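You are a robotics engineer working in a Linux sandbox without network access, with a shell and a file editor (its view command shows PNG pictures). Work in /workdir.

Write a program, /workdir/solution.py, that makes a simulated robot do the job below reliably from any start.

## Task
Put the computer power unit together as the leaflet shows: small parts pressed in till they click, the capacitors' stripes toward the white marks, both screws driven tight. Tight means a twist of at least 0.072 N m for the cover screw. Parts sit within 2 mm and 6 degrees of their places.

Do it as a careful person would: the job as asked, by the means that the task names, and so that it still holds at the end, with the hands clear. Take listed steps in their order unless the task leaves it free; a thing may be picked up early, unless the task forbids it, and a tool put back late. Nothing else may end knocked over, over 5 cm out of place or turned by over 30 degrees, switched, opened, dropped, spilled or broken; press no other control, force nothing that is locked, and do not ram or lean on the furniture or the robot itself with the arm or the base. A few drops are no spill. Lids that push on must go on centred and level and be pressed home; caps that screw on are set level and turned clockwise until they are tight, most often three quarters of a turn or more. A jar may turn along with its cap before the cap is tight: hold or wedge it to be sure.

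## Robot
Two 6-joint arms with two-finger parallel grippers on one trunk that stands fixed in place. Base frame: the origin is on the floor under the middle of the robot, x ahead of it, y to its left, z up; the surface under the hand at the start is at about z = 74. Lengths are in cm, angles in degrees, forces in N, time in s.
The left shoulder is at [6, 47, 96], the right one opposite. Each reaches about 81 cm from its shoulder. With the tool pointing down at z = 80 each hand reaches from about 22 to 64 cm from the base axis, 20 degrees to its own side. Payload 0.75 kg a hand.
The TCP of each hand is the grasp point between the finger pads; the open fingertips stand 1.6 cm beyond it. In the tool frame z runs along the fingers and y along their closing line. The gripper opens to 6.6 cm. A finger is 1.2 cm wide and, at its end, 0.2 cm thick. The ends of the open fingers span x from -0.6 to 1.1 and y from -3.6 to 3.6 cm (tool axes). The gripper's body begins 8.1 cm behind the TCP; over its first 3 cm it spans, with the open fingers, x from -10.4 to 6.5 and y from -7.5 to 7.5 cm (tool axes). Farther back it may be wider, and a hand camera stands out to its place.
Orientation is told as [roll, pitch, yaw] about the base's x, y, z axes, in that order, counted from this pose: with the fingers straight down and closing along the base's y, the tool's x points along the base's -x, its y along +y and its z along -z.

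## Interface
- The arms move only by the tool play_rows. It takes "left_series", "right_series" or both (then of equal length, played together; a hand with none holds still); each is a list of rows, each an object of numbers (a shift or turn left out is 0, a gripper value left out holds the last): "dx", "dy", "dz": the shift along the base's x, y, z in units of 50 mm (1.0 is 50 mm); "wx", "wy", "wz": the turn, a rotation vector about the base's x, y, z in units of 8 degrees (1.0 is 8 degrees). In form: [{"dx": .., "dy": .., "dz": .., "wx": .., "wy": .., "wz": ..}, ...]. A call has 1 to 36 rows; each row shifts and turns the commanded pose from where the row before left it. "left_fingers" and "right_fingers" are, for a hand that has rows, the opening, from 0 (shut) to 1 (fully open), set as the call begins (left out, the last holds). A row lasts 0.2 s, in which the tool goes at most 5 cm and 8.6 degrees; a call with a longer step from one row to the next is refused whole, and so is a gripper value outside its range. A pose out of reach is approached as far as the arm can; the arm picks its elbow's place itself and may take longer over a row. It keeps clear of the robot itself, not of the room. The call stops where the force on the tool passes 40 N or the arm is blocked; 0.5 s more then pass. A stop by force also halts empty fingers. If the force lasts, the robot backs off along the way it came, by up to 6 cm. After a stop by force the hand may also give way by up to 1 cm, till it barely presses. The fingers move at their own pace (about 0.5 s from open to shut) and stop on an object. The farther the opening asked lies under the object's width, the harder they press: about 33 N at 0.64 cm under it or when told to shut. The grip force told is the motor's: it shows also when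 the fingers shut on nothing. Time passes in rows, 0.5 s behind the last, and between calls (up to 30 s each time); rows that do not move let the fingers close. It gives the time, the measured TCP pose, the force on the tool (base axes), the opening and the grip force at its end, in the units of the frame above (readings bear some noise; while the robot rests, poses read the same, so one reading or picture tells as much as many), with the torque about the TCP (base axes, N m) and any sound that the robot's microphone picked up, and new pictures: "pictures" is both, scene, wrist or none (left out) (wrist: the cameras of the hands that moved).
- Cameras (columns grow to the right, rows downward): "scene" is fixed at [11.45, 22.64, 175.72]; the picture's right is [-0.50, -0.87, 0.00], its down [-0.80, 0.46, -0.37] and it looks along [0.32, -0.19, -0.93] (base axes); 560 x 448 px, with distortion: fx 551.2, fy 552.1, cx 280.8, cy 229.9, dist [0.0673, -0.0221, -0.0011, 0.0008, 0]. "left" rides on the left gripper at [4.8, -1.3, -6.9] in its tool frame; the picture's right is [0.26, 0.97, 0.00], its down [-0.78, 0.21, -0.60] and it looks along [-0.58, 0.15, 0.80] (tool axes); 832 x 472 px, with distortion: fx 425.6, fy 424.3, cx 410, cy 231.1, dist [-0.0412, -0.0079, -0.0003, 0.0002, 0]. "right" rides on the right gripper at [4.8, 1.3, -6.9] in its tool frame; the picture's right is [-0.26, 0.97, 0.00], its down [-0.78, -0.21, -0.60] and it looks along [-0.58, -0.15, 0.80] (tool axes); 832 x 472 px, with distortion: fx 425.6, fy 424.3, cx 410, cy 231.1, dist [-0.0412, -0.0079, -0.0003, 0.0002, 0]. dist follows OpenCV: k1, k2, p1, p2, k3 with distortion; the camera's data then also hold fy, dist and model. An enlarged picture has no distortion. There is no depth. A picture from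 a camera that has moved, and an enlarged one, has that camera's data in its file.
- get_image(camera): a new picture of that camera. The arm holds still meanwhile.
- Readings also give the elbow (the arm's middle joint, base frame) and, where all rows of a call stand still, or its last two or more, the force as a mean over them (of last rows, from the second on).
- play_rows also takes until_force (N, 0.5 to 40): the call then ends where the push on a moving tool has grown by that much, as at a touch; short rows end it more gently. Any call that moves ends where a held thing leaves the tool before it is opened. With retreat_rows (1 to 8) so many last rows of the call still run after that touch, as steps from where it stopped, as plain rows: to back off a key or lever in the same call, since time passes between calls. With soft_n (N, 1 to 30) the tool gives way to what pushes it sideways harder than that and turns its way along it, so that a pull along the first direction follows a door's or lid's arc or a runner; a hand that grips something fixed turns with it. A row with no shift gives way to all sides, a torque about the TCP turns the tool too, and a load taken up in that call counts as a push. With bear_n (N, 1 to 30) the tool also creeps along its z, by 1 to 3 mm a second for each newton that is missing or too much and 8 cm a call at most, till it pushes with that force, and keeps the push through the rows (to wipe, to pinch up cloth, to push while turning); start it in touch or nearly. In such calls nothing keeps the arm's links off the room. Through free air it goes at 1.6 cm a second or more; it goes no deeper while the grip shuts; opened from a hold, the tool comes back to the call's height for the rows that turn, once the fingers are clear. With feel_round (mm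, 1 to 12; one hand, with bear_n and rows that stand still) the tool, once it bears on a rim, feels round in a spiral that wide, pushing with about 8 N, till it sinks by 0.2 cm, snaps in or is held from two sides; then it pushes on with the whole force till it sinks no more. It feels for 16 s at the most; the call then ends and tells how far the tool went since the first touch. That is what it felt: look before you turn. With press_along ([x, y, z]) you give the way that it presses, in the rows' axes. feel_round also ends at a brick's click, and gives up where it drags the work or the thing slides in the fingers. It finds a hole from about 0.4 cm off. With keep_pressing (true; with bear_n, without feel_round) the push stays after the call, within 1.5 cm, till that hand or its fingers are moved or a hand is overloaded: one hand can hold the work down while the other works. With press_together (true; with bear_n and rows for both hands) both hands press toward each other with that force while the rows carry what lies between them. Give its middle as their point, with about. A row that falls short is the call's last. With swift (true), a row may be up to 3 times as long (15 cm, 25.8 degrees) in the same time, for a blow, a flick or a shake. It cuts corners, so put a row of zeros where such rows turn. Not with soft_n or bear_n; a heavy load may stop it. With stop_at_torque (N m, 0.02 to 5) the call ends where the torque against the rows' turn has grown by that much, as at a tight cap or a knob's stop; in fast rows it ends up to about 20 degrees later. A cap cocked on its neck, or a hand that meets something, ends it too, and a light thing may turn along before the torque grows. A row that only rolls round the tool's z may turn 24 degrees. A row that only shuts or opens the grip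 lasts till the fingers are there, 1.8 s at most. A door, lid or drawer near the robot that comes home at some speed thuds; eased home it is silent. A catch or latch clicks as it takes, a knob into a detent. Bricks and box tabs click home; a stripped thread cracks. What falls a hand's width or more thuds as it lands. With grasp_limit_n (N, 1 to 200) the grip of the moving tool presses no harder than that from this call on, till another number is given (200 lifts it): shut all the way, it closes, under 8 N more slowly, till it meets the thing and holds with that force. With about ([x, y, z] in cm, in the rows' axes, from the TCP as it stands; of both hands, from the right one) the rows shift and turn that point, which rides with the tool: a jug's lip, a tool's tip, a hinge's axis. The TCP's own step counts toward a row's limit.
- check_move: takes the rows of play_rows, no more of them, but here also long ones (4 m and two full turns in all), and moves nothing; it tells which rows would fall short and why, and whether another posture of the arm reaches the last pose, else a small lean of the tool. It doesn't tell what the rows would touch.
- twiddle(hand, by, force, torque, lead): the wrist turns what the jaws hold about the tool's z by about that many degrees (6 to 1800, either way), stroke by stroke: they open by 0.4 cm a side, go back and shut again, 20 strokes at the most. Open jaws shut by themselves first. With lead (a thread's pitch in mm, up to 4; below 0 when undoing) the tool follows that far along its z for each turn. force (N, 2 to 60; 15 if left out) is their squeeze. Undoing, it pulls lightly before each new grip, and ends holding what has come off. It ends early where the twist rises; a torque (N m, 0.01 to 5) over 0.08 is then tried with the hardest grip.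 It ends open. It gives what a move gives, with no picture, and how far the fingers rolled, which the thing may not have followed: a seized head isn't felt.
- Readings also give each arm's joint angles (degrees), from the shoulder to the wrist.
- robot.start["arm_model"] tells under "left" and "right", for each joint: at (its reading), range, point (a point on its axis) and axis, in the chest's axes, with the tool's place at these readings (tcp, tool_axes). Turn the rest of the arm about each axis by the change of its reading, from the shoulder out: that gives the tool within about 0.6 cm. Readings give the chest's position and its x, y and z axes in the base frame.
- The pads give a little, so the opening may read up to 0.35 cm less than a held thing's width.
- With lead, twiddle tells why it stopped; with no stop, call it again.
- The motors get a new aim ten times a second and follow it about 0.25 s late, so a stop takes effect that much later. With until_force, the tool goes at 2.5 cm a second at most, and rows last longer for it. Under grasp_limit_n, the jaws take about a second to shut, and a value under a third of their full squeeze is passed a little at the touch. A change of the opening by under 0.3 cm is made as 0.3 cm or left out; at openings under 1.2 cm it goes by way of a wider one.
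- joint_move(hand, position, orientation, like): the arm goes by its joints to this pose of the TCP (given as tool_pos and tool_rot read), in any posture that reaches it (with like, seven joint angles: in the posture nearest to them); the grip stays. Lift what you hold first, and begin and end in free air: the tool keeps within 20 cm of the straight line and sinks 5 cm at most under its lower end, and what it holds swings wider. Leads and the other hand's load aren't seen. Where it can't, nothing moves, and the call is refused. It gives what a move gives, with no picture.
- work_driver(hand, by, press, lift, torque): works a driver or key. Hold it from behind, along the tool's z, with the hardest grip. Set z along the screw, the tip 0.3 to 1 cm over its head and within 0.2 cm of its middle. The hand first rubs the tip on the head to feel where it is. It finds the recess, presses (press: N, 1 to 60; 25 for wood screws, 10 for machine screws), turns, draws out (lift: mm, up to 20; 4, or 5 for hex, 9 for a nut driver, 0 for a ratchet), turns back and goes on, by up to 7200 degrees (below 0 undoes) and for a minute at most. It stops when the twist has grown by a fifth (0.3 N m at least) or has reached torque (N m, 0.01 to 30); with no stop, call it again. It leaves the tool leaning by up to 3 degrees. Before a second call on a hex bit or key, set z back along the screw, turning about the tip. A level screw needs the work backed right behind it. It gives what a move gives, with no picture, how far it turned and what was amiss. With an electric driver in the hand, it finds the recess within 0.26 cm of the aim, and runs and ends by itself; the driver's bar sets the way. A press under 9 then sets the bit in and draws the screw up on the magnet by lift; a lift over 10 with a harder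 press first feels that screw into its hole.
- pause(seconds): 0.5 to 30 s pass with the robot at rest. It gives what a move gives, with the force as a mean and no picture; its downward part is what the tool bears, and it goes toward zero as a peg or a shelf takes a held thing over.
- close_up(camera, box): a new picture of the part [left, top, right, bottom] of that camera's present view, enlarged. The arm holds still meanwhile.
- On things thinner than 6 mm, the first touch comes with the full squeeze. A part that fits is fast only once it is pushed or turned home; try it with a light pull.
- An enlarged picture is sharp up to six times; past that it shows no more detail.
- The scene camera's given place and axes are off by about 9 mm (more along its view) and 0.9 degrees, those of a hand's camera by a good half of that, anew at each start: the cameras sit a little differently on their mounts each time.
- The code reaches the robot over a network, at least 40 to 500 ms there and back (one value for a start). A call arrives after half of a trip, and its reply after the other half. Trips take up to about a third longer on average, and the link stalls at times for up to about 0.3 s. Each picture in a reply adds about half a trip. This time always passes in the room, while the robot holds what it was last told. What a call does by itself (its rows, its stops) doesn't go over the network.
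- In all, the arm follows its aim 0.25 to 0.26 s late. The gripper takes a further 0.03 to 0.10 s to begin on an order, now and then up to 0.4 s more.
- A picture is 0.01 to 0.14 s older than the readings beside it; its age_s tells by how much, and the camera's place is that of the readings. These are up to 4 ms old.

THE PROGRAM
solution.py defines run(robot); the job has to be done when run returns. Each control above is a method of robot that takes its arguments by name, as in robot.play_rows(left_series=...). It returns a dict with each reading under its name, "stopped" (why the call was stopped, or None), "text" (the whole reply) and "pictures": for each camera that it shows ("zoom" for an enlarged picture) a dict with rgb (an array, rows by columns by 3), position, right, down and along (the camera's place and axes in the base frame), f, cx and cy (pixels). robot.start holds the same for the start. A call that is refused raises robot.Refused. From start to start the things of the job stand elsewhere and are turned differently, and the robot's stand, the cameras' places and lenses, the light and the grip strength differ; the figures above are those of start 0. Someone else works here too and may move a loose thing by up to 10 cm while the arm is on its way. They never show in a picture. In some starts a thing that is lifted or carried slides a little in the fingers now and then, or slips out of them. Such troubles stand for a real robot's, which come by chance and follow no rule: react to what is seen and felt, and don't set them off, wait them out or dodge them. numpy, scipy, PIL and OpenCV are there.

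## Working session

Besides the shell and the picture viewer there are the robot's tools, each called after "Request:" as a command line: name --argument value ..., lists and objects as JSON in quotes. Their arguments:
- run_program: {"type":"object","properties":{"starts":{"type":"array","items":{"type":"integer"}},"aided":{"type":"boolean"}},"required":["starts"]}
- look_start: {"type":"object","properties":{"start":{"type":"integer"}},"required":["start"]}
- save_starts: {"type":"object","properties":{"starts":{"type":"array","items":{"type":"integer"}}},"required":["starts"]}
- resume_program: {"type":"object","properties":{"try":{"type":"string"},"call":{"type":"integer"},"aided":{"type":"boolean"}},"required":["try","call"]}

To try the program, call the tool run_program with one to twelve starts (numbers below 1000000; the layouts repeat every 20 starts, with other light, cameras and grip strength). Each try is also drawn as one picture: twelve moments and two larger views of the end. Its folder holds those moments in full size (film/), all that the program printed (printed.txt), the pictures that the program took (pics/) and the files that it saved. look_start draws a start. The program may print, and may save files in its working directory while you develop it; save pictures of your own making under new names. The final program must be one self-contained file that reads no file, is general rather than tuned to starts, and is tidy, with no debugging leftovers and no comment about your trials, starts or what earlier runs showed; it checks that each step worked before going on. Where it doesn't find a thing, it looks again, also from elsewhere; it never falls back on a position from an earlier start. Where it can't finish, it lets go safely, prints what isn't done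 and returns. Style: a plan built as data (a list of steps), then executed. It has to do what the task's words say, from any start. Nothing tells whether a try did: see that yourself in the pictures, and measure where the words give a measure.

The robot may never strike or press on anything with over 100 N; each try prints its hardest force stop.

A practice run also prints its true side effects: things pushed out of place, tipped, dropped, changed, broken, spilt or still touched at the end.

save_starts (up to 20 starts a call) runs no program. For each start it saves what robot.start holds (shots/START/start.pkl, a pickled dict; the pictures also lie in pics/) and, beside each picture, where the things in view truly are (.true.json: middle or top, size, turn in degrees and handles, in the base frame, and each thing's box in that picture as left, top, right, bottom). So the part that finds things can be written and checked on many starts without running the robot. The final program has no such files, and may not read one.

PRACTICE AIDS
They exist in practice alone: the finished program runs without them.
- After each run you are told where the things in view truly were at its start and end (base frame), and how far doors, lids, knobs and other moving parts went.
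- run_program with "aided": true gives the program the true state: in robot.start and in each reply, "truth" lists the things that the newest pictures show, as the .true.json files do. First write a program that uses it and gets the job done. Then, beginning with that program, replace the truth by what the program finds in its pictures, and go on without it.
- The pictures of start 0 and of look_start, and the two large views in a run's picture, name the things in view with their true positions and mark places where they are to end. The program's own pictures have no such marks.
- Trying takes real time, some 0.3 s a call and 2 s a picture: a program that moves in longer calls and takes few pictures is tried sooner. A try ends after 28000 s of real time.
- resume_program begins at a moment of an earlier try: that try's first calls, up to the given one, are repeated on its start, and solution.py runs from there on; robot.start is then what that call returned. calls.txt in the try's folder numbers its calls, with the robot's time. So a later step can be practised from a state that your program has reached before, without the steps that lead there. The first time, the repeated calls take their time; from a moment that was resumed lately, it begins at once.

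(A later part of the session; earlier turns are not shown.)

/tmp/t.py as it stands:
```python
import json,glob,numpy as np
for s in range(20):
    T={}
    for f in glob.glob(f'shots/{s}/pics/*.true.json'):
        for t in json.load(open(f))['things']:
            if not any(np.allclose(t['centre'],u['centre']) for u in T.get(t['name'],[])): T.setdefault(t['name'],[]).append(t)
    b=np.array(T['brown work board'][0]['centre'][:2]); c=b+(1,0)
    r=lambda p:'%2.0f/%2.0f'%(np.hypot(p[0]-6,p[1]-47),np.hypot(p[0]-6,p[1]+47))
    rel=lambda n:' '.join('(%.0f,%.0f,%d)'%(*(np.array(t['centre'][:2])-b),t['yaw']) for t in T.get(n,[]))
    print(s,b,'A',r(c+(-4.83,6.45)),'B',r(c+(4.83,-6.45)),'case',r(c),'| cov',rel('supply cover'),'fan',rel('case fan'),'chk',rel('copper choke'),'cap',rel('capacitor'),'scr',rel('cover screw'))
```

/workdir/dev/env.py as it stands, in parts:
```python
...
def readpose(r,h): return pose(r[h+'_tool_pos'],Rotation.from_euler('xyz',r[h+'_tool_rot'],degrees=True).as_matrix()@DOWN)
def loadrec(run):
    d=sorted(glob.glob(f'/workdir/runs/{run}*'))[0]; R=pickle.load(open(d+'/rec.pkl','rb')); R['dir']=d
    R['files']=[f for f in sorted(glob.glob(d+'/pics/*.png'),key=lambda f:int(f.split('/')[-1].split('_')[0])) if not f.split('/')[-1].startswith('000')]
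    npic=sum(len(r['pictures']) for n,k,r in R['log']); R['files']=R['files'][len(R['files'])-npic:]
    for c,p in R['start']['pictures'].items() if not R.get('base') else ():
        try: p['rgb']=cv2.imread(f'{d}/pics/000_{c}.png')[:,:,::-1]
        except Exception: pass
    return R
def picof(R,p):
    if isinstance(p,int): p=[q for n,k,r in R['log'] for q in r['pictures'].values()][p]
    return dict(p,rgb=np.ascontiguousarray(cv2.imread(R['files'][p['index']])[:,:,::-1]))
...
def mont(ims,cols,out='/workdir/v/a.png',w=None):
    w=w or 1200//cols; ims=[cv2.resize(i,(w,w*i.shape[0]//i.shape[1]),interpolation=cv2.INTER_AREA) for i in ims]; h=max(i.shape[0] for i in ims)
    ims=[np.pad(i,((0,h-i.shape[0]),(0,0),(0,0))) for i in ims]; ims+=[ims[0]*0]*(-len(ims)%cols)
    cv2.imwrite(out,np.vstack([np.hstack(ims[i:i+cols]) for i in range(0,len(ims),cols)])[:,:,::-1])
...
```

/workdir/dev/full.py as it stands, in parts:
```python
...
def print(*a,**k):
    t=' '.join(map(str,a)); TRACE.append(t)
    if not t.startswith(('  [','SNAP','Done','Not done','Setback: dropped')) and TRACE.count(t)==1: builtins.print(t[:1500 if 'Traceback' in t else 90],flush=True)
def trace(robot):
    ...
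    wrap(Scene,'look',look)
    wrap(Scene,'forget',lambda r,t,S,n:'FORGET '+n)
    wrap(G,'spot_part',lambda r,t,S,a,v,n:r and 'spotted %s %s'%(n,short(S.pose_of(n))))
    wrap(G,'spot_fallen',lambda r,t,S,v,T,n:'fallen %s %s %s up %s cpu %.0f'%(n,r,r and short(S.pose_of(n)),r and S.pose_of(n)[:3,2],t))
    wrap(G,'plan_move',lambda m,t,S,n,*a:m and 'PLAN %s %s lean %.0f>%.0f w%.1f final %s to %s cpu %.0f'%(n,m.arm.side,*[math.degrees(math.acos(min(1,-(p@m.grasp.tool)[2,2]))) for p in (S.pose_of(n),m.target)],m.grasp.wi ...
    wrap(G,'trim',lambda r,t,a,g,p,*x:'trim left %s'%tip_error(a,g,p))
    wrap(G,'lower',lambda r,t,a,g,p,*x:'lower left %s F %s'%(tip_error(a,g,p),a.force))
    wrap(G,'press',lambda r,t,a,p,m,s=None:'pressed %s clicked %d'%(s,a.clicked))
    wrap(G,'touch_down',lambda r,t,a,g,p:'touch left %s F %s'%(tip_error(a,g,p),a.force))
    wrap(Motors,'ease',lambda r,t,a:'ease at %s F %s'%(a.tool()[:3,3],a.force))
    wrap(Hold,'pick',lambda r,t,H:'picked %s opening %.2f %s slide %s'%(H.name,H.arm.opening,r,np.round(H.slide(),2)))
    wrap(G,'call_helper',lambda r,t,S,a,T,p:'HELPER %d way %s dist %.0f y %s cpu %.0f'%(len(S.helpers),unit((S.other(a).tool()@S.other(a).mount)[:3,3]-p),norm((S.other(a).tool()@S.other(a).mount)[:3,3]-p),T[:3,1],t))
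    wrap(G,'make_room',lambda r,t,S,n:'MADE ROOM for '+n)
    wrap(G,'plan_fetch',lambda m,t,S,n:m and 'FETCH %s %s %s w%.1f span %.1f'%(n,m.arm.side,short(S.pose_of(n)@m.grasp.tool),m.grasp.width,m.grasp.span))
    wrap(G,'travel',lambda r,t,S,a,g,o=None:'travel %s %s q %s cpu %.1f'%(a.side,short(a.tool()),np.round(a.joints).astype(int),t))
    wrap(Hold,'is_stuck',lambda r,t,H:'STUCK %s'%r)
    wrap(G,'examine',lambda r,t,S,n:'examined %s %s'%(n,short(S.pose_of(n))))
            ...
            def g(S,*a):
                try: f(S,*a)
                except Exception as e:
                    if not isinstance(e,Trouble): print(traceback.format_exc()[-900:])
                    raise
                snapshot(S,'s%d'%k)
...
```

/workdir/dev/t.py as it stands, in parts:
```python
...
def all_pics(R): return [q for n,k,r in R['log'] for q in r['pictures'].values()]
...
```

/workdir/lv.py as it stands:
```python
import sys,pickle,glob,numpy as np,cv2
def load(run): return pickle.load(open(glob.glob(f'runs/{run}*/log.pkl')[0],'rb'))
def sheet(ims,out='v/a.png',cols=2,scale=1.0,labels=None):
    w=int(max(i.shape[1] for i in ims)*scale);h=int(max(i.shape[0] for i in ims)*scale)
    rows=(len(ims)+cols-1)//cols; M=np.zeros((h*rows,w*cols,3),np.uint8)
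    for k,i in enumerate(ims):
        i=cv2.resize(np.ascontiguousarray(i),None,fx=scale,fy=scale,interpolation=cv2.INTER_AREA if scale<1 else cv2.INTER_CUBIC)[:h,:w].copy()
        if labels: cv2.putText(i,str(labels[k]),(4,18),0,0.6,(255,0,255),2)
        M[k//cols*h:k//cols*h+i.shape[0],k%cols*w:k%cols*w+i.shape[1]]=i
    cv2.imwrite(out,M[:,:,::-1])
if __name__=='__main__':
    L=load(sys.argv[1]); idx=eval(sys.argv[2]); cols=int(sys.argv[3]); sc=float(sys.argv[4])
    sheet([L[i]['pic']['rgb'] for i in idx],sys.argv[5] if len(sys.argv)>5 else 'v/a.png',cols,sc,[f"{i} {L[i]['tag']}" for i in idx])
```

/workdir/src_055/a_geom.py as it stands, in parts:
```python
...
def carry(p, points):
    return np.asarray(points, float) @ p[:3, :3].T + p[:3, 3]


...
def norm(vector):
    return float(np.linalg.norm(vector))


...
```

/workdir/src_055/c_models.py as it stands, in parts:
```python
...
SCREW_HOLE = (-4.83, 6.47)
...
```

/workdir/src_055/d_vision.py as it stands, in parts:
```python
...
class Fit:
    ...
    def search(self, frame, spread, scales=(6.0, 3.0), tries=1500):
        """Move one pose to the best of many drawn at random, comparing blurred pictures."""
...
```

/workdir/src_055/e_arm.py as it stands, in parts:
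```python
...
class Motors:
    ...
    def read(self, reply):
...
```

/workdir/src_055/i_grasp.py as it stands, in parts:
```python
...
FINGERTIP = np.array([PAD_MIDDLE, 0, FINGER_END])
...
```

View /workdir/v/a.png

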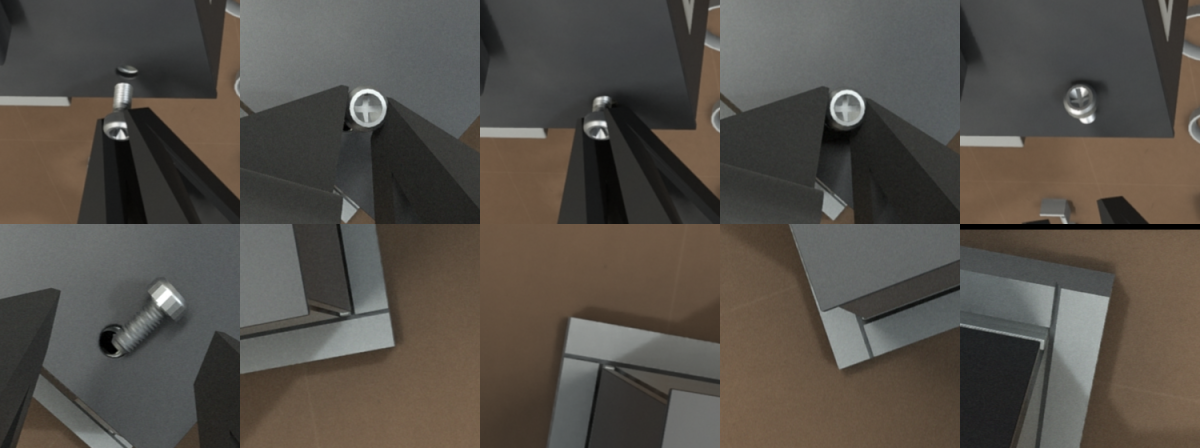

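```bash
cd /workdir && cat dev/screws.py; cat dev/rows.py; sed -n '/^def screw/,/^def /p' src/c_models.py; grep -n 'SCREW_HOLE\|COVER_SEAT' src/c_models.py
```

```text
import re,glob,sys
import numpy as np
rows=[]
for d in sorted(glob.glob('runs/0[45]*_start*')):
    if int(d[5:8])<43: continue
    try: L=open(d+'/trace.txt').read().split('\n')
    except: continue
    for i,l in enumerate(L):
        m=re.search(r'PLAN (screw \d) (\w+) lean (\d+)>(\d+) w\S+ final True to \((\S+) ',l)
        if not m: continue
        T=[];ray=None;sup=None;out='?';last=None;rim=[]
        for k,x in enumerate(L[i+1:]):
            if 'PLAN' in x or x.startswith('Done'): out='ok' if x.startswith('Done') else out; break
            if x.startswith('Setback'): out=x[9:45]; break
            r=re.search(r'look \w+ reg \S+ screw \d (\S+)/(\d+) \((\S+) (\S+) (\S+)\|(\S+) (\S+) \S+( ray \[(.*)\])?',x)
            if r and r.group(9): ray=np.array(r.group(9).split(),float)
            if r and 'touch' in L[i+k]: T.append((float(r.group(3)),float(r.group(4)),float(r.group(5))))
            if r and not r.group(9) and T: sup=(sup or '')+' %s/%s z%s'%(r.group(1),r.group(2),r.group(5))
        if T: rows.append((ray[2],'%s %s %s lean %2s ray %.2f hole %+d n=%d z %s |%s %s'%(d[5:].replace('_start','/'),m.group(1)[-1],m.group(2)[0],m.group(4),ray[2],np.sign(float(m.group(5))),len(T),' '.join('%.2f'%t[2] for t in T[:3]+T[3:][-1:]),sup,out if out!='ok' else '')))
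for r in sorted(rows): print(r[1])
exec(open('/workdir/dev/env.py').read())
def show(run,a,b,s='left',text=False):
    R=pickle.load(open(glob.glob(f'/workdir/runs/{run}*')[0]+'/rec.pkl','rb')); K=Kinematics((6.0,47.0*SIDES[s],96.0),-SIDES[s]); T0=None
    for i in range(a-1-R.get('base',0),b-R.get('base',0)):
        n,k,r=R['log'][i]
        if s+'_tool_pos' not in r: continue
        T=readpose(r,s); q=K.backward(T)
        if T0 is None: T0,q0=T,q
        print(i+1+R.get('base',0),len(k.get(s+'_series',())),carry(T,FINGERTIP-.5*Z)-carry(T0,FINGERTIP-.5*Z),'q',np.round(q,1),'F',np.array(r[s+'_force']),r[s+'_gripper_width'],'snap' in r['text'] or '')
        if text and ('reach' in r['text'] or r['stopped']): print([l for l in r['text'].split('\n') if 'reach' in l or 'stopped' in l])
show(sys.argv[1],int(sys.argv[2]),int(sys.argv[3]),sys.argv[4] if len(sys.argv)>4 else 'left',True)
def screw_solids():
    return lathe([(0, -0.06), (0.08, -0.06), (0.24, 0.08), (0.24, 1.18), (0.44, 1.18), (0.44, 1.46), (0.34, 1.56), (0, 1.56)],
                 'zinc')


def driver_solids():
12:SCREW_HOLE = (-4.83, 6.47)
79:    solids += twice(placed(tab, (*SCREW_HOLE, 0)))
147:    solids = placed(box((-7.19, 7.19), (-7.81, 7.81), (-0.150, 0), 'slate') + twice(dot(*SCREW_HOLE, 0.01, 0.3, 'hole')), (0, 0, 7.76))
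```

```bash
cd /workdir && export OMP_NUM_THREADS=1 OPENBLAS_NUM_THREADS=1 && sed -n '72,82p' src/c_models.py && cat > dev/release.py <<'E'
exec(open('/workdir/dev/env.py').read())
import re
rows=[]
for d in sorted(glob.glob('runs/0[456]*_start*')):
    if int(d[5:8])<int(sys.argv[1]): continue
    try: L=open(d+'/trace.txt').read().split('\n')
    except: continue
    R=None
    for i,l in enumerate(L):
        m=re.search(r'PLAN (screw \d) (\w+) lean (\d+)>(\d+) w\S+ final True',l)
        if not m: continue
        side=m.group(2); before=None; call=None; after=[]; out='ok'; n=0; tl=None
        for x in L[i+1:]:
            if 'PLAN' in x or x.startswith('Done') or 'turned' in x: break
            if x.startswith('Setback'): out=x[9:45]; break
            r=re.search(r'\[(\d+) t\d+\] look (\S+) reg \S+ screw \d (\S+)/(\d+) \((\S+) (\S+) (\S+)\|(\S+) (\S+) \S+( ray \[(.*)\])?',x)
            if 'touch left' in x and call is None: n+=1; tl=np.array(re.search(r'left \[(.*?)\]',x).group(1).split(),float)
            if r and call is None: before=r
            if r and call: after.append(r)
            if 'pressed' in x: call=int(re.search(r'\[(\d+)',x).group(1))
        if not call or not after: continue
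        if R is None: R=pickle.load(open(d+'/rec.pkl','rb'))
        b=R.get('base',0); g=lambda c:carry(readpose(R['log'][c-1-b][2],side),FINGERTIP-.5*Z)
        try: spring=g(call+1)-g(call)
        except KeyError: continue
        p=np.array(before.group(5,6,7),float); q=np.array(after[-1].group(5,6,7),float); hole=np.sign(p[0]*SCREW_HOLE[0])*np.array(SCREW_HOLE)
        y=readpose(R['log'][call-1-b][2],side)[:3,1]
        rows.append((p[2],'%s %s%s l%2s n%d z %.2f off %.2f tilt %s,%s tleft %.2f spring %.2f (y %.2f) -> z %.2f sup %s %s'%(d[5:].replace('_start','/'),side[0],'+'*('+' in before.group(2)) or ' ',m.group(4),n,p[2],norm(p[:2]-hole),before.group(8),before.group(9),tl[2],norm(spring[:2]),abs(spring@y),q[2],after[0].group(3),out if out!='ok' else '')))
for r in sorted(rows): print(r[1])
E
python3 dev/release.py 49
```

```text
    outline = [(6.94, 0), (6.94, 7.72), (6.61, 8.31)]
    solids += twice(hull([(s * x, y, z) for x, z in outline for s in (-1, 1) for y in (7.29, 7.51)], 'steel'))
    solids += sheet_at((-6.52, 6.52), (-4.26, 5.53), 0.27, 'ivory')
    for x, y in BOARD_HOLES:
        peg = [(0.46, 0.32), (0.46, 0.92), (0.2, 0.92), (0.2, 1.52), (0.08, 1.87), (0, 1.87)]
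        solids += lathe(peg, 'white', (x, y + BOARD_SEAT[1], 0), 12)
    tab = placed(box((-0.9, 0.9), (-0.91, 0.82), (-0.200, 0), 'steel') + dot(0, 0, 0.01, 0.27, 'hole'), (0, 0, 8.29))
    solids += twice(placed(tab, (*SCREW_HOLE, 0)))
    guide = placed(leaf(1.38, [(4.11, 4.32, 0.14), (4.11, 4.32, 4.43), (4.2, 4.38, 4.92)], 'black'), (0, -0.01, 0))
    lip = leaf(0.53, [(1.44, 1.62, 0.23), (1.44, 1.62, 4.57), (1.5, 1.64, 4.97)], 'black')
    guide += placed(lip, (3.83, 0, 0), 90 * Z)
056/107 r+ l27 n1 z 7.60 off 0.19 tilt 1,1 tleft 0.06 spring 0.04 (y 0.03) -> z 7.66 sup 0.75 
054/94 r  l52 n1 z 7.62 off 0.08 tilt -1,-1 tleft 0.04 spring 0.15 (y 0.13) -> z 7.74 sup 0.85 
049/69 r  l36 n1 z 7.71 off 0.04 tilt 0,-0 tleft -0.08 spring 0.38 (y 0.37) -> z 7.79 sup 0.76 
049/73 r  l47 n2 z 7.71 off 0.20 tilt 0,2 tleft -0.09 spring 0.18 (y 0.08) -> z 7.76 sup 0.77 
049/74 l  l46 n1 z 7.71 off 0.18 tilt -3,1 tleft -0.05 spring 0.03 (y 0.03) -> z 7.73 sup 0.77 
053/81 l  l32 n1 z 7.71 off 0.11 tilt -1,1 tleft -0.09 spring 0.08 (y 0.08) -> z 7.70 sup 0.89 
054/101 l  l32 n1 z 7.71 off 0.08 tilt -1,2 tleft -0.08 spring 0.02 (y 0.01) -> z 7.63 sup 0.83 
056/113 r+ l48 n1 z 7.71 off 0.09 tilt -0,-1 tleft 0.01 spring 0.07 (y 0.01) -> z 7.71 sup 0.84 
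056/116 r+ l46 n1 z 7.71 off 0.11 tilt -1,0 tleft -0.03 spring 0.10 (y 0.08) -> z 7.74 sup 0.87 
049/76 r  l65 n1 z 7.72 off 0.11 tilt -0,-2 tleft 0.00 spring 0.03 (y 0.03) -> z 7.70 sup 0.79 
049/79 l  l46 n1 z 7.72 off 0.08 tilt -0,-0 tleft -0.05 spring 0.01 (y 0.01) -> z 7.72 sup 0.90 
053/81 l  l54 n1 z 7.72 off 0.08 tilt -1,0 tleft 0.04 spring 0.02 (y 0.02) -> z 7.73 sup 0.78 
049/75 r  l40 n1 z 7.73 off 0.08 tilt -1,0 tleft 0.03 spring 0.19 (y 0.19) -> z 7.87 sup 0.80 
054/95 r  l39 n3 z 7.73 off 0.09 tilt -0,-1 tleft -0.22 spring 0.08 (y 0.04) -> z 7.53 sup 0.75 
049/73 r  l23 n1 z 7.74 off 0.05 tilt 1,0 tleft -0.08 spring 0.37 (y 0.13) -> z 7.61 sup 0.80 
056/105 r+ l37 n1 z 7.74 off 0.08 tilt -1,1 tleft 0.01 spring 0.12 (y 0.12) -> z 7.76 sup 0.74 
056/117 r+ l38 n1 z 7.74 off 0.09 tilt 0,-0 tleft -0.07 spring 0.12 (y 0.11) -> z 7.76 sup 0.73 
056/116 r+ l47 n1 z 7.75 off 0.08 tilt -1,1 tleft -0.02 spring 0.18 (y 0.07) -> z 7.76 sup 0.80 
054/100 r  l56 n1 z 7.76 off 0.14 tilt -2,1 tleft -0.20 spring 0.05 (y 0.02) -> z 7.76 sup 0.78 
054/99 l  l39 n1 z 7.76 off 0.08 tilt 1,-0 tleft -0.07 spring 0.01 (y 0.01) -> z 7.66 sup 0.87 
053/91 r  l24 n1 z 7.77 off 0.06 tilt -1,0 tleft -0.05 spring 0.11 (y 0.10) -> z 7.68 sup 0.71 
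049/70 r  l47 n2 z 7.78 off 0.14 tilt 0,-1 tleft -0.17 spring 0.04 (y 0.01) -> z 7.70 sup 0.77 
055/96 r+ l54 n2 z 7.79 off 0.10 tilt -2,2 tleft -0.04 spring 0.11 (y 0.10) -> z 7.75 sup 0.82 
056/112 r+ l33 n1 z 7.79 off 0.03 tilt -1,1 tleft -0.06 spring 0.05 (y 0.04) -> z 7.71 sup 0.73 
049/74 r  l53 n1 z 7.80 off 0.06 tilt 0,1 tleft -0.04 spring 0.06 (y 0.05) -> z 7.77 sup 0.82 
049/75 l  l57 n5 z 7.81 off 0.11 tilt 0,1 tleft -0.06 spring 0.03 (y 0.02) -> z 7.83 sup 0.78 
056/111 r+ l24 n1 z 7.81 off 0.08 tilt 0,2 tleft -0.21 spring 0.40 (y 0.39) -> z 7.63 sup 0.73 
054/94 l  l36 n1 z 7.82 off 0.16 tilt -1,0 tleft -0.11 spring 0.17 (y 0.16) -> z 7.72 sup 0.86 
049/78 r  l46 n2 z 7.83 off 0.13 tilt 1,0 tleft -0.23 spring 0.10 (y 0.09) -> z 7.64 sup 0.76 
054/98 r  l45 n1 z 7.83 off 0.22 tilt 0,2 tleft -0.06 spring 0.04 (y 0.03) -> z 7.82 sup 0.81 
054/104 r  l32 n1 z 7.84 off 0.06 tilt -0,1 tleft -0.21 spring 0.09 (y 0.07) -> z 7.60 sup 0.77 
056/109 r+ l40 n1 z 7.84 off 0.11 tilt 1,1 tleft -0.02 spring 0.16 (y 0.16) -> z 7.77 sup 0.81 
054/98 r  l32 n1 z 7.85 off 0.09 tilt -0,3 tleft -0.17 spring 0.03 (y 0.01) -> z 7.60 sup 0.78 
056/113 r+ l32 n1 z 7.85 off 0.05 tilt -1,2 tleft -0.11 spring 0.34 (y 0.33) -> z 7.75 sup 0.80 
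049/68 l  l30 n1 z 7.86 off 0.08 tilt -0,-0 tleft -0.22 spring 0.20 (y 0.20) -> z 7.66 sup 0.81 
049/79 r  l46 n1 z 7.86 off 0.08 tilt 0,1 tleft -0.11 spring 0.06 (y 0.04) -> z 7.81 sup 0.81 
053/80 r  l34 n2 z 7.86 off 0.15 tilt 2,1 tleft -0.21 spring 0.07 (y 0.01) -> z 7.58 sup 0.72 
054/102 l  l37 n1 z 7.87 off 0.15 tilt -0,1 tleft -0.17 spring 0.19 (y 0.19) -> z 7.67 sup 0.84 
049/69 r  l47 n1 z 7.88 off 0.02 tilt 1,2 tleft -0.20 spring 0.09 (y 0.08) -> z 7.82 sup 0.74 
053/91 l  l40 n1 z 7.88 off 0.09 tilt 1,1 tleft -0.11 spring 0.14 (y 0.13) -> z 7.74 sup 0.78 
054/103 r  l40 n1 z 7.88 off 0.11 tilt -2,0 tleft -0.21 spring 0.11 (y 0.10) -> z 7.59 sup 0.77 
056/111 l+ l32 n1 z 7.88 off 0.04 tilt -0,2 tleft -0.20 spring 0.18 (y 0.00) -> z 7.75 sup 0.81 
056/105 l+ l32 n1 z 7.89 off 0.04 tilt 1,1 tleft -0.17 spring 0.03 (y 0.03) -> z 7.69 sup 0.76 
056/114 l+ l25 n1 z 7.89 off 0.05 tilt 0,4 tleft -0.16 spring 0.23 (y 0.22) -> z 7.71 sup 0.87 
053/87 r  l31 n1 z 7.90 off 0.09 tilt -0,2 tleft -0.10 spring 0.02 (y 0.01) -> z 7.72 sup 0.86 
053/88 l  l36 n1 z 7.90 off 0.04 tilt -1,1 tleft -0.25 spring 0.13 (y 0.13) -> z 7.65 sup 0.84 
053/88 r  l36 n4 z 7.90 off 0.03 tilt -1,-0 tleft -0.12 spring 0.08 (y 0.06) -> z 7.79 sup 0.84 
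053/89 l  l30 n1 z 7.91 off 0.05 tilt -0,0 tleft -0.25 spring 0.07 (y 0.06) -> z 7.76 sup 0.83 
056/106 r+ l34 n1 z 7.91 off 0.13 tilt 1,-1 tleft -0.15 spring 0.31 (y 0.31) -> z 7.70 sup 0.79 
054/102 l  l37 n1 z 7.92 off 0.18 tilt 0,0 tleft -0.10 spring 0.07 (y 0.07) -> z 7.80 sup 0.86 
054/95 l  l54 n1 z 7.92 off 0.20 tilt -1,-0 tleft -0.14 spring 0.04 (y 0.04) -> z 7.75 sup 0.67 
054/99 r  l34 n1 z 7.92 off 0.13 tilt 1,1 tleft -0.06 spring 0.08 (y 0.04) -> z 7.85 sup 0.83 
056/117 r+ l32 n1 z 7.92 off 0.07 tilt 0,-1 tleft -0.17 spring 0.14 (y 0.14) -> z 7.91 sup 0.70 the screw 2 does not sit right.
054/100 r  l38 n4 z 7.93 off 0.03 tilt 1,0 tleft -0.13 spring 0.01 (y 0.00) -> z 7.72 sup 0.81 
056/107 r+ l32 n1 z 7.93 off 0.16 tilt -1,-1 tleft -0.15 spring 0.01 (y 0.01) -> z 7.77 sup 0.70 
056/114 r+ l40 n1 z 7.93 off 0.12 tilt -1,-0 tleft -0.29 spring 0.03 (y 0.03) -> z 7.70 sup 0.80 
053/80 r  l30 n1 z 7.94 off 0.05 tilt -1,1 tleft -0.17 spring 0.18 (y 0.16) -> z 7.78 sup 0.71 
054/93 r  l43 n1 z 7.94 off 0.13 tilt 0,1 tleft -0.29 spring 0.20 (y 0.18) -> z 7.67 sup 0.69 
049/78 r  l30 n1 z 7.95 off 0.09 tilt 0,1 tleft -0.20 spring 0.21 (y 0.20) -> z 7.80 sup 0.77 
053/92 r  l55 n6 z 7.95 off 0.02 tilt 2,1 tleft -0.26 spring 0.05 (y 0.05) -> z 7.79 sup 0.79 
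056/108 l+ l30 n1 z 7.95 off 0.16 tilt 0,-1 tleft -0.24 spring 0.21 (y 0.21) -> z 7.69 sup 0.50 the screw 1 is not where it was.
056/112 r+ l56 n2 z 7.95 off 0.12 tilt -0,-0 tleft -0.28 spring 0.03 (y 0.03) -> z 7.66 sup 0.84 
049/70 l  l35 n1 z 7.96 off 0.08 tilt 0,2 tleft -0.26 spring 0.10 (y 0.06) -> z 7.65 sup 0.83 
053/89 r  l31 n2 z 7.96 off 0.12 tilt -0,2 tleft -0.29 spring 0.30 (y 0.30) -> z 7.65 sup 0.81 
053/92 r  l33 n4 z 7.97 off 0.28 tilt 0,-1 tleft -0.29 spring 0.17 (y 0.17) -> z 7.75 sup 0.79 
054/101 l  l32 n2 z 7.98 off 0.12 tilt 0,1 tleft -0.30 spring 0.02 (y 0.02) -> z 7.69 sup 0.89 
056/110 r+ l47 n8 z 7.98 off 0.44 tilt -1,-0 tleft -0.34 spring 0.16 (y 0.14) -> z 7.61 sup 0.73 
054/96 r  l31 n1 z 7.99 off 0.04 tilt 0,0 tleft -0.28 spring 0.04 (y 0.04) -> z 7.68 sup 0.74 
056/109 r+ l34 n3 z 7.99 off 0.14 tilt 3,1 tleft -0.29 spring 0.23 (y 0.22) -> z 7.65 sup 0.80 
056/110 l+ l36 n1 z 7.99 off 0.02 tilt -1,1 tleft -0.24 spring 0.03 (y 0.00) -> z 7.75 sup 0.81 
056/106 l+ l36 n1 z 8.00 off 0.06 tilt -0,-0 tleft -0.22 spring 0.15 (y 0.14) -> z 7.75 sup 0.74 
053/83 r  l39 n3 z 8.03 off 0.13 tilt -2,0 tleft -0.21 spring 0.02 (y 0.03) -> z 7.80 sup 0.80 
054/104 r  l56 n3 z 8.04 off 0.11 tilt -2,2 tleft -0.29 spring 0.03 (y 0.03) -> z 7.76 sup 0.82 
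054/93 r  l29 n8 z 8.06 off 0.17 tilt -0,-1 tleft -0.43 spring 0.06 (y 0.04) -> z 7.78 sup 0.23 the screw 2 is not where it was.
053/83 r  l34 n3 z 8.09 off 0.12 tilt 0,1 tleft -0.48 spring 0.15 (y 0.15) -> z 7.57 sup 0.80 
049/76 r  l32 n1 z 8.10 off 0.09 tilt 0,0 tleft -0.43 spring 0.01 (y 0.01) -> z 7.71 sup 0.83 
049/68 r  l30 n5 z 8.13 off 0.05 tilt -1,0 tleft -0.48 spring 0.15 (y 0.15) -> z 7.64 sup 0.81 
053/87 r  l61 n7 z 8.16 off 0.09 tilt 1,-2 tleft -0.37 spring 0.02 (y 0.02) -> z 7.81 sup 0.83 
054/96 r  l54 n10 z 8.28 off 0.24 tilt -0,1 tleft -0.63 spring 0.34 (y 0.27) -> z 7.77 sup 0.52 
054/93 r  l46 n3 z 8.37 off 0.36 tilt 1,0 tleft -0.65 spring 0.13 (y 0.14) -> z 7.80 sup 0.79 
054/103 r  l55 n4 z 8.40 off 0.20 tilt 1,-2 tleft -0.64 spring 0.01 (y 0.01) -> z 7.88 sup 0.51 
054/102 r  l21 n3 z 8.54 off 0.34 tilt -1,1 tleft -0.90 spring 0.09 (y 0.02) -> z 7.87 sup 0.35 the screw 2 is not where it was.
```

```bash
cd /workdir && export OMP_NUM_THREADS=1 OPENBLAS_NUM_THREADS=1 && rm -f v/a.png && cat > /tmp/a.py <<'E'
exec(open('/workdir/dev/t.py').read())
R=loadrec('056_start108')
ims=[]
for pic in (244,247,248,249,251,253):
    P=picof(R,[q for q in all_pics(R) if q['index']==pic][0]) if isinstance(all_pics(R)[0],dict) and 'index' in all_pics(R)[0] else picof(R,pic)
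    ims.append(cv2.resize(P['rgb'],(620,352),interpolation=cv2.INTER_AREA))
mont(ims,2)
E
python3 /tmp/a.py; grep -n 'def picof' -A8 dev/env.py dev/t.py
```

```text
dev/env.py:17:def picof(R,p):
dev/env.py-18-    if isinstance(p,int): p=[q for n,k,r in R['log'] for q in r['pictures'].values()][p]
dev/env.py-19-    return dict(p,rgb=np.ascontiguousarray(cv2.imread(R['files'][p['index']])[:,:,::-1]))
dev/env.py-20-def refit(R,note,S=None):
dev/env.py-21-    """Fit of a recorded look, at its recorded poses."""
dev/env.py-22-    side=note['side']; eyes=note.get('eyes') or [(side,note['mount'])]*len(note['pics'])
dev/env.py-23-    views=[View(picof(R,i),*e,[b for s,g in note.get('gapes',{side:note['gape']}).items() for b in finger_bodies(s,g,True)]) for i,e in zip(note['pics'],eyes)]
dev/env.py-24-    bodies=[Body(MESHES['bench'],'world')]+[Body(MESHES[kind_of(n)],n) for n in note['parents']]
dev/env.py-25-    B=[Belief(side,'world',note['poses'][side],spread_of(.1,.1,.1,.5,.5,.5))]+[Belief(n,p,inverse(note['poses'][p])@note['poses'][n],spread_of(.1,.1,.1,2,2,2)) for n,p in note['parents'].items()]
```

View /workdir/v/a.png

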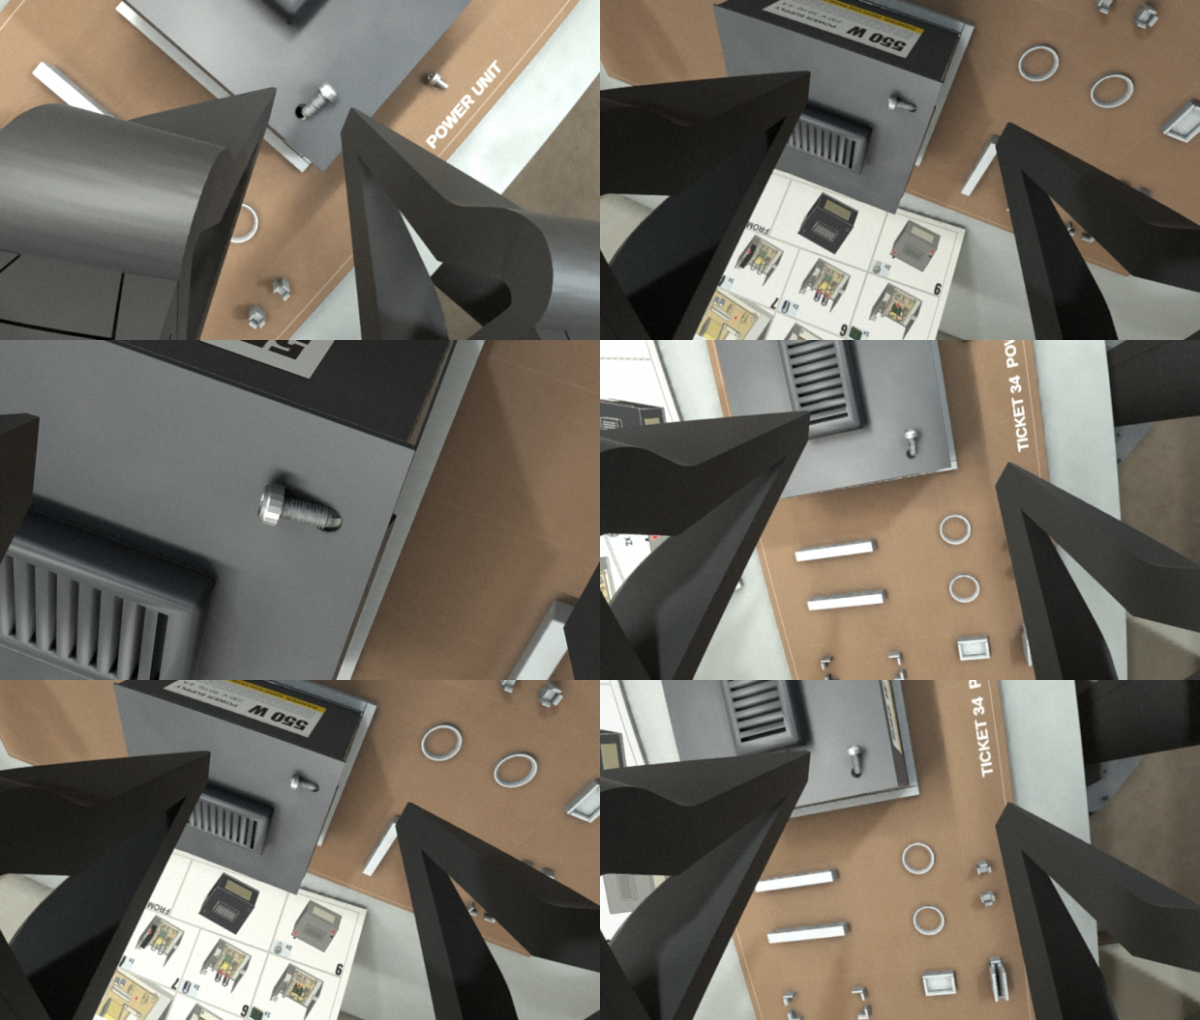

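```bash
cd /workdir && cat dev/drop.py | head -60; cat src/g_scene.py
```

```text
DROPS={'board','fuse','choke','card','capacitor 1','fan','cover','screw 1'}
_pick=Hold.pick
def pick(H):
    _pick(H)
    if H.name in DROPS:
        DROPS.remove(H.name); a=H.arm; rnd=np.random.default_rng(int(abs(a.reply['time'])*100)); h=rnd.uniform(1.5,3.0)
        glide(a,shifted(a.tool(),(h-3)*Z)); a.set_opening(min(a.opening+0.8,6.6),3); glide(a,shifted(a.tool(),2*Z))
        print('  [drop] %s from %.1f'%(H.name,h)); raise Trouble('dropped the '+H.name)
Hold.pick=pick
_persist=persist
def persist(S,f,*a):
    try: _persist(S,f,*a)
    except Trouble as t:
        if not a or a[0] in('board','cover'): raise
        print('SKIPPED',a[0],t)
        if S.hold: S.hold.abandon()
        if a[0] in TALL_PARTS: TALL_PARTS.remove(a[0])
PLAN=[(t,persist if f is _persist else f,*a) for t,f,*a in PLAN]
# ---------------------------------------------------------------- what is where

MESHES = {name: Mesh(solids) for name, solids in dict(
    bench=bench_solids(), case=case_solids(), board=board_solids(), fuse=fuse_solids(), choke=choke_solids(),
    card=card_solids(), capacitor=capacitor_solids(), fan=fan_solids(), cover=cover_solids(), screw=screw_solids(),
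    driver=driver_solids(), finger=finger_solids(), finger2=mirrored(finger_solids()), knuckle=knuckle_solids(),
    knuckle2=mirrored(knuckle_solids())).items()}
LEAFLET = Mesh([solid for k in range(27) for solid in box((0.5 * k, 23), (-34, 34), (TABLE_LEVEL, k - 1), 'white')])
TRUNK = Mesh(box((-5, 17.2), (-62, 62), (70, 83.5), 'black'))
UNSEEN = Mesh(box((-15, 15), (-38, 42), (0, 9.3), 'black'))
ELBOW_ROOM = Mesh(post(0, 0, 8.0, (-8, 8), 'black'))
BENCH_HEIGHT = 75.2
TALL_PARTS = {'board', 'fan', 'cover'}

# Where the kit's holders keep their parts, and how closely.
HELD_READY = {
    'case': (pose((1, 0, 0)), (0.06, 0.06, 0.01, 0.05, 0.05, 0.5)),
    'board': (pose((6, 17.1, 1.36)), (0.1, 0.1, 0.03, 0.3, 0.3, 1)),
    'fuse': (pose((-11.5, 17, 1.1)), (0.03, 0.05, 0.03, 1, 0.1, 1)),
    'card': (pose((-11.5, 26.5, 0.3)), (0.08, 0.05, 0.03, 1, 3, 2)),
    'driver': (pose((*DRIVER_STAND, 0)), (0.3, 0.3, 0.1, 3, 3, 0.1)),
}
LEAST_DOUBT = spread_of(0.01, 0.01, 0.01, 0.1, 0.1, 0.1)


def kind_of(name):
    return name.split()[0]


def finger_bodies(frame, opening, blind):
    return [Body(MESHES[name + suffix], frame, pose(sign * opening / 2 * Y), blind or name == 'knuckle')
            for name in ('finger', 'knuckle') for suffix, sign in (('', 1), ('2', -1))]


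def locate_bench(views):
    """The pose of the work board in the base frame: the oblong that covers the most brown."""
    xs, ys = np.arange(-10, 110, 0.5), np.arange(-70, 80, 0.5)
    ground = np.stack(np.broadcast_arrays(xs[:, None], ys, BENCH_HEIGHT), -1)
    votes = np.zeros(ground.shape[:2], np.float32)
    for view in views:
        lit, hues = view.tones[..., 0] > 3.45, view.tones[..., 1:]
        hues = hues - np.median(hues[lit & (hues[..., 0] < np.median(hues[lit][:, 0]))], 0)
        brown = np.square((hues - (0.42, 0.04)) / (0.13, 0.05)).sum(-1) < 2.4
        pixels = view.project({'base': np.eye(4)}, ground)
        votes += look_up(np.float32(brown - 0.5 * (lit & (hues[..., 0] < 0.2))), pixels) * view.holds(pixels)
    around = corners(*[np.arange(-45, 45.1, 0.5)] * 2, [0]).reshape(181, 181, 3)
    best = []
    for yaw in range(-12, 13, 2):
        outside = (np.abs(around @ turn(yaw * Z)[:, :2]) - (15, 38)).max(-1)
        shape = np.float32(2.0 * (outside < 0) - (outside < 4))
        _, score, _, (column, row) = cv2.minMaxLoc(cv2.filter2D(votes, -1, shape, borderType=cv2.BORDER_CONSTANT))
        best.append((score, xs[row], ys[column], yaw))
    _, x, y, yaw = max(best)
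    return pose((x, y, BENCH_HEIGHT), turn(yaw * Z))


class Scene:
    """Beliefs about the parts, kept true by the pictures of the hand cameras."""

    def __init__(self, robot):
        self.robot = robot
        self.arms = {side: Arm(robot, side) for side in SIDES}
        self.beliefs = {name: Belief(name, 'world', place, spread_of(*doubt)) for name, (place, doubt) in HELD_READY.items()}
        self.taken_from = {name: place for name, (place, _) in HELD_READY.items()}
        self.last_seen, self.dropped, self.hold, self.helpers = {}, set(), None, []

    def other(self, arm):
        return next(other for other in self.arms.values() if other is not arm)

    def pose_of(self, name):
        if name in self.beliefs:
            return self.pose_of(self.beliefs[name].parent) @ self.beliefs[name].mean
        return self.arms[name].tool() if name in self.arms else np.eye(4)

    def poses(self):
        return {name: self.pose_of(name) for name in ['world', *self.arms, *self.beliefs]}

    def bodies(self, without=()):
        return [Body(MESHES['bench'], 'world')] + [
            Body(MESHES[kind_of(name)], name) for name in self.beliefs if name not in without]

    def put(self, name, parent, place, doubt):
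        """Believe that a part lies at this place in the world and from now on rides on parent."""
        self.beliefs[name] = Belief(name, parent, inverse(self.pose_of(parent)) @ place, spread_of(*doubt))

    def forget(self, name):
        self.last_seen[name] = self.pose_of(name)
        del self.beliefs[name]

    def lose_track(self, name):
        """Forget a part that may have gone astray, so that it is searched for."""
        if not is_big(kind_of(name)) or self.beliefs[name].parent == 'world' and name != 'driver':
            self.forget(name)

    def loosen(self, name, spread):
        """Allow that a part has shifted since it was last seen."""
        self.beliefs[name] = self.beliefs[name]._replace(spread=self.beliefs[name].spread + spread)

    def terrain(self, arm, without=(), added=()):
        held = [name for name, belief in self.beliefs.items() if belief.parent in self.arms]
        things = [(body.mesh, self.pose_of(body.frame)) for body in self.bodies([*held, *without])]
        leaflet_foot = max(16.5, *[carry(place, mesh.points)[:, 0].max() + 0.8 for mesh, place in things])
        things += [(LEAFLET, pose(leaflet_foot * X)), (TRUNK, arm.ends()[0])]
        things += [(UNSEEN, np.eye(4))] * bool(TALL_PARTS - set(self.beliefs))
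        return Terrain([*things, *added])

    def view(self, arm, around=None):
        """A new picture from a hand's camera, enlarged to take in some points if they are given."""
        if around is None:
            picture = self.robot.get_image(camera=arm.side)['pictures'][arm.side]
        else:
            picture = self.robot.close_up(camera=arm.side, box=self.zoom_box(arm, around))['pictures']['zoom']
        arm.crept(arm.locate, camera_pose(picture) @ inverse(arm.told_mount))
        fingers = [body for hand in self.arms.values() for body in finger_bodies(hand.side, hand.gape(), True)]
        return View(picture, arm.side, arm.mount, fingers)

    def zoom_box(self, arm, points):
        wide = self.robot.start['pictures'][arm.side]
        size = np.array(wide['rgb'].shape[1::-1])
        local = carry(inverse(arm.tool() @ arm.mount), points)
        pixels = wide['f'] * local[:, :2] / np.maximum(local[:, 2:], 2.0) + (wide['cx'], wide['cy'])
        low, high = np.clip(pixels.min(0), 0, size), np.clip(pixels.max(0), 0, size)
        half = size / 2 * np.clip(((high - low) / size).max(), 0.25, 1.0)
        middle = np.clip((low + high) / 2, half, size - half)
        return [int(value) for value in (*(middle - half), *(middle + half))]

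    def fit(self, arm, views):
        return Fit(views, self.bodies(), self.poses(), [*(hand.belief() for hand in (arm, *self.helpers)), *self.beliefs.values()])

    def adopt(self, arm, fit):
        for hand in (arm, *self.helpers):
            hand.learn(fit.belief(hand.side))
        for name, old in self.beliefs.items():
            new = fit.belief(name, old.parent)
            self.beliefs[name] = new._replace(spread=new.spread + LEAST_DOUBT * (np.diag(new.spread) < 0.98 * np.diag(old.spread)))

    def look(self, arm, around=None, wide=True, focus=None, enough=0.55):
        """Bring the beliefs in line with new pictures: a wide one, and one enlarged around some points.

        The part in focus is searched for more widely unless a large enough share of its edges is found.
        The camera of a hand that has been called to help takes an enlarged picture too.
        """
        views = [self.view(arm)] if wide else []
        if around is not None:
            views += [self.view(hand, around) for hand in (*self.helpers, arm)]
        fit, doubt = self.fit(arm, views), arm.belief().spread
        if np.trace(doubt[:3, :3]) > 0.3**2:
            fit.search(arm.side, doubt, (8, 4))
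        fit.refine(10, 6, 4)
        if not self.registered(fit):
            fit = self.fit(arm, views).search(arm.side, 9 * doubt, (8, 4)).refine(10, 6, 4)
        if focus and fit.support(focus)[0] < enough:
            axes = both(fit.poses[self.beliefs[focus].parent])
            slack = 16 * axes @ self.beliefs[focus].spread @ axes.T
            again = Fit(views, fit.bodies, fit.poses, fit.beliefs).search(focus, slack, (12, 6)).refine(8, 5, 4)
            fit = again if again.support(focus)[0] > max(fit.support(focus)[0] + 0.1, 0.4) else fit
        if self.registered(fit):
            self.adopt(arm, fit)
        return fit

    @staticmethod
    def registered(fit):
        share, count = fit.support('world', *fit.riders('case'))
        return share > 0.5 or count < 40

    def outline_of(self, name, margin=0.0, place=None):
        """The corners of a box around a part."""
        points = MESHES[kind_of(name)].points
        return carry(self.pose_of(name) if place is None else place, corners(*zip(points.min(0) - margin, points.max(0) + margin)))

    def calibrate_camera(self, arm):
        """Find where a camera sits on its hand from how the fingers show; returns a view with open fingers."""
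        views = []
        for opening in (1.2, 2.6, 4.4, FULL_OPENING):
            arm.set_opening(opening)
            picture = self.robot.get_image(camera=arm.side)['pictures'][arm.side]
            views.append(View(picture, 'camera', np.eye(4), finger_bodies('hand', arm.opening, False)))
        belief = Belief('camera', 'hand', arm.mount, spread_of(0.5, 0.5, 0.5, 0.5, 0.5, 0.5))
        fit = Fit(views, [], {'hand': np.eye(4), 'camera': arm.mount}, [belief])
        fit.search('camera', belief.spread, (12, 6)).refine(20, 10, 6, 4)
        if fit.support()[0] < 0.6:
            raise Trouble(f'the {arm.side} camera does not show its fingers clearly')
        arm.mount = fit.poses['camera']
        return picture

    def register(self, arm, picture):
        """Find the work board in an arm's first picture, and with it the arm's place in the world."""
        own = View(picture, 'base', arm.reading @ arm.mount)
        fixed = self.robot.get_image(camera='scene')['pictures']['scene']
        fixed = View(fixed, 'base', camera_pose(fixed))
        stands = [other.ends()[0] for other in self.arms.values() if other.errors.any()]
        stands += [inverse(locate_bench(views)) for views in ([own], [own, fixed], [fixed])]
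        view, tries = View(picture, arm.side, arm.mount, finger_bodies(arm.side, arm.opening, True)), []
        for arm.stand in stands:
            fit = self.fit(arm, [view]).search(arm.side, arm.belief().spread, (16, 8, 4)).refine(12, 8, 5, 4)
            tries.append((fit.support()[0] * (fit.support()[1] > 150), arm.stand, fit))
            if tries[-1][0] > 0.7:
                break
        support, arm.stand, fit = max(tries, key=lambda entry: entry[0])
        if support < 0.58:
            raise Trouble(f'the {arm.side} camera does not show the work board')
        self.adopt(arm, fit)
        return fit
```

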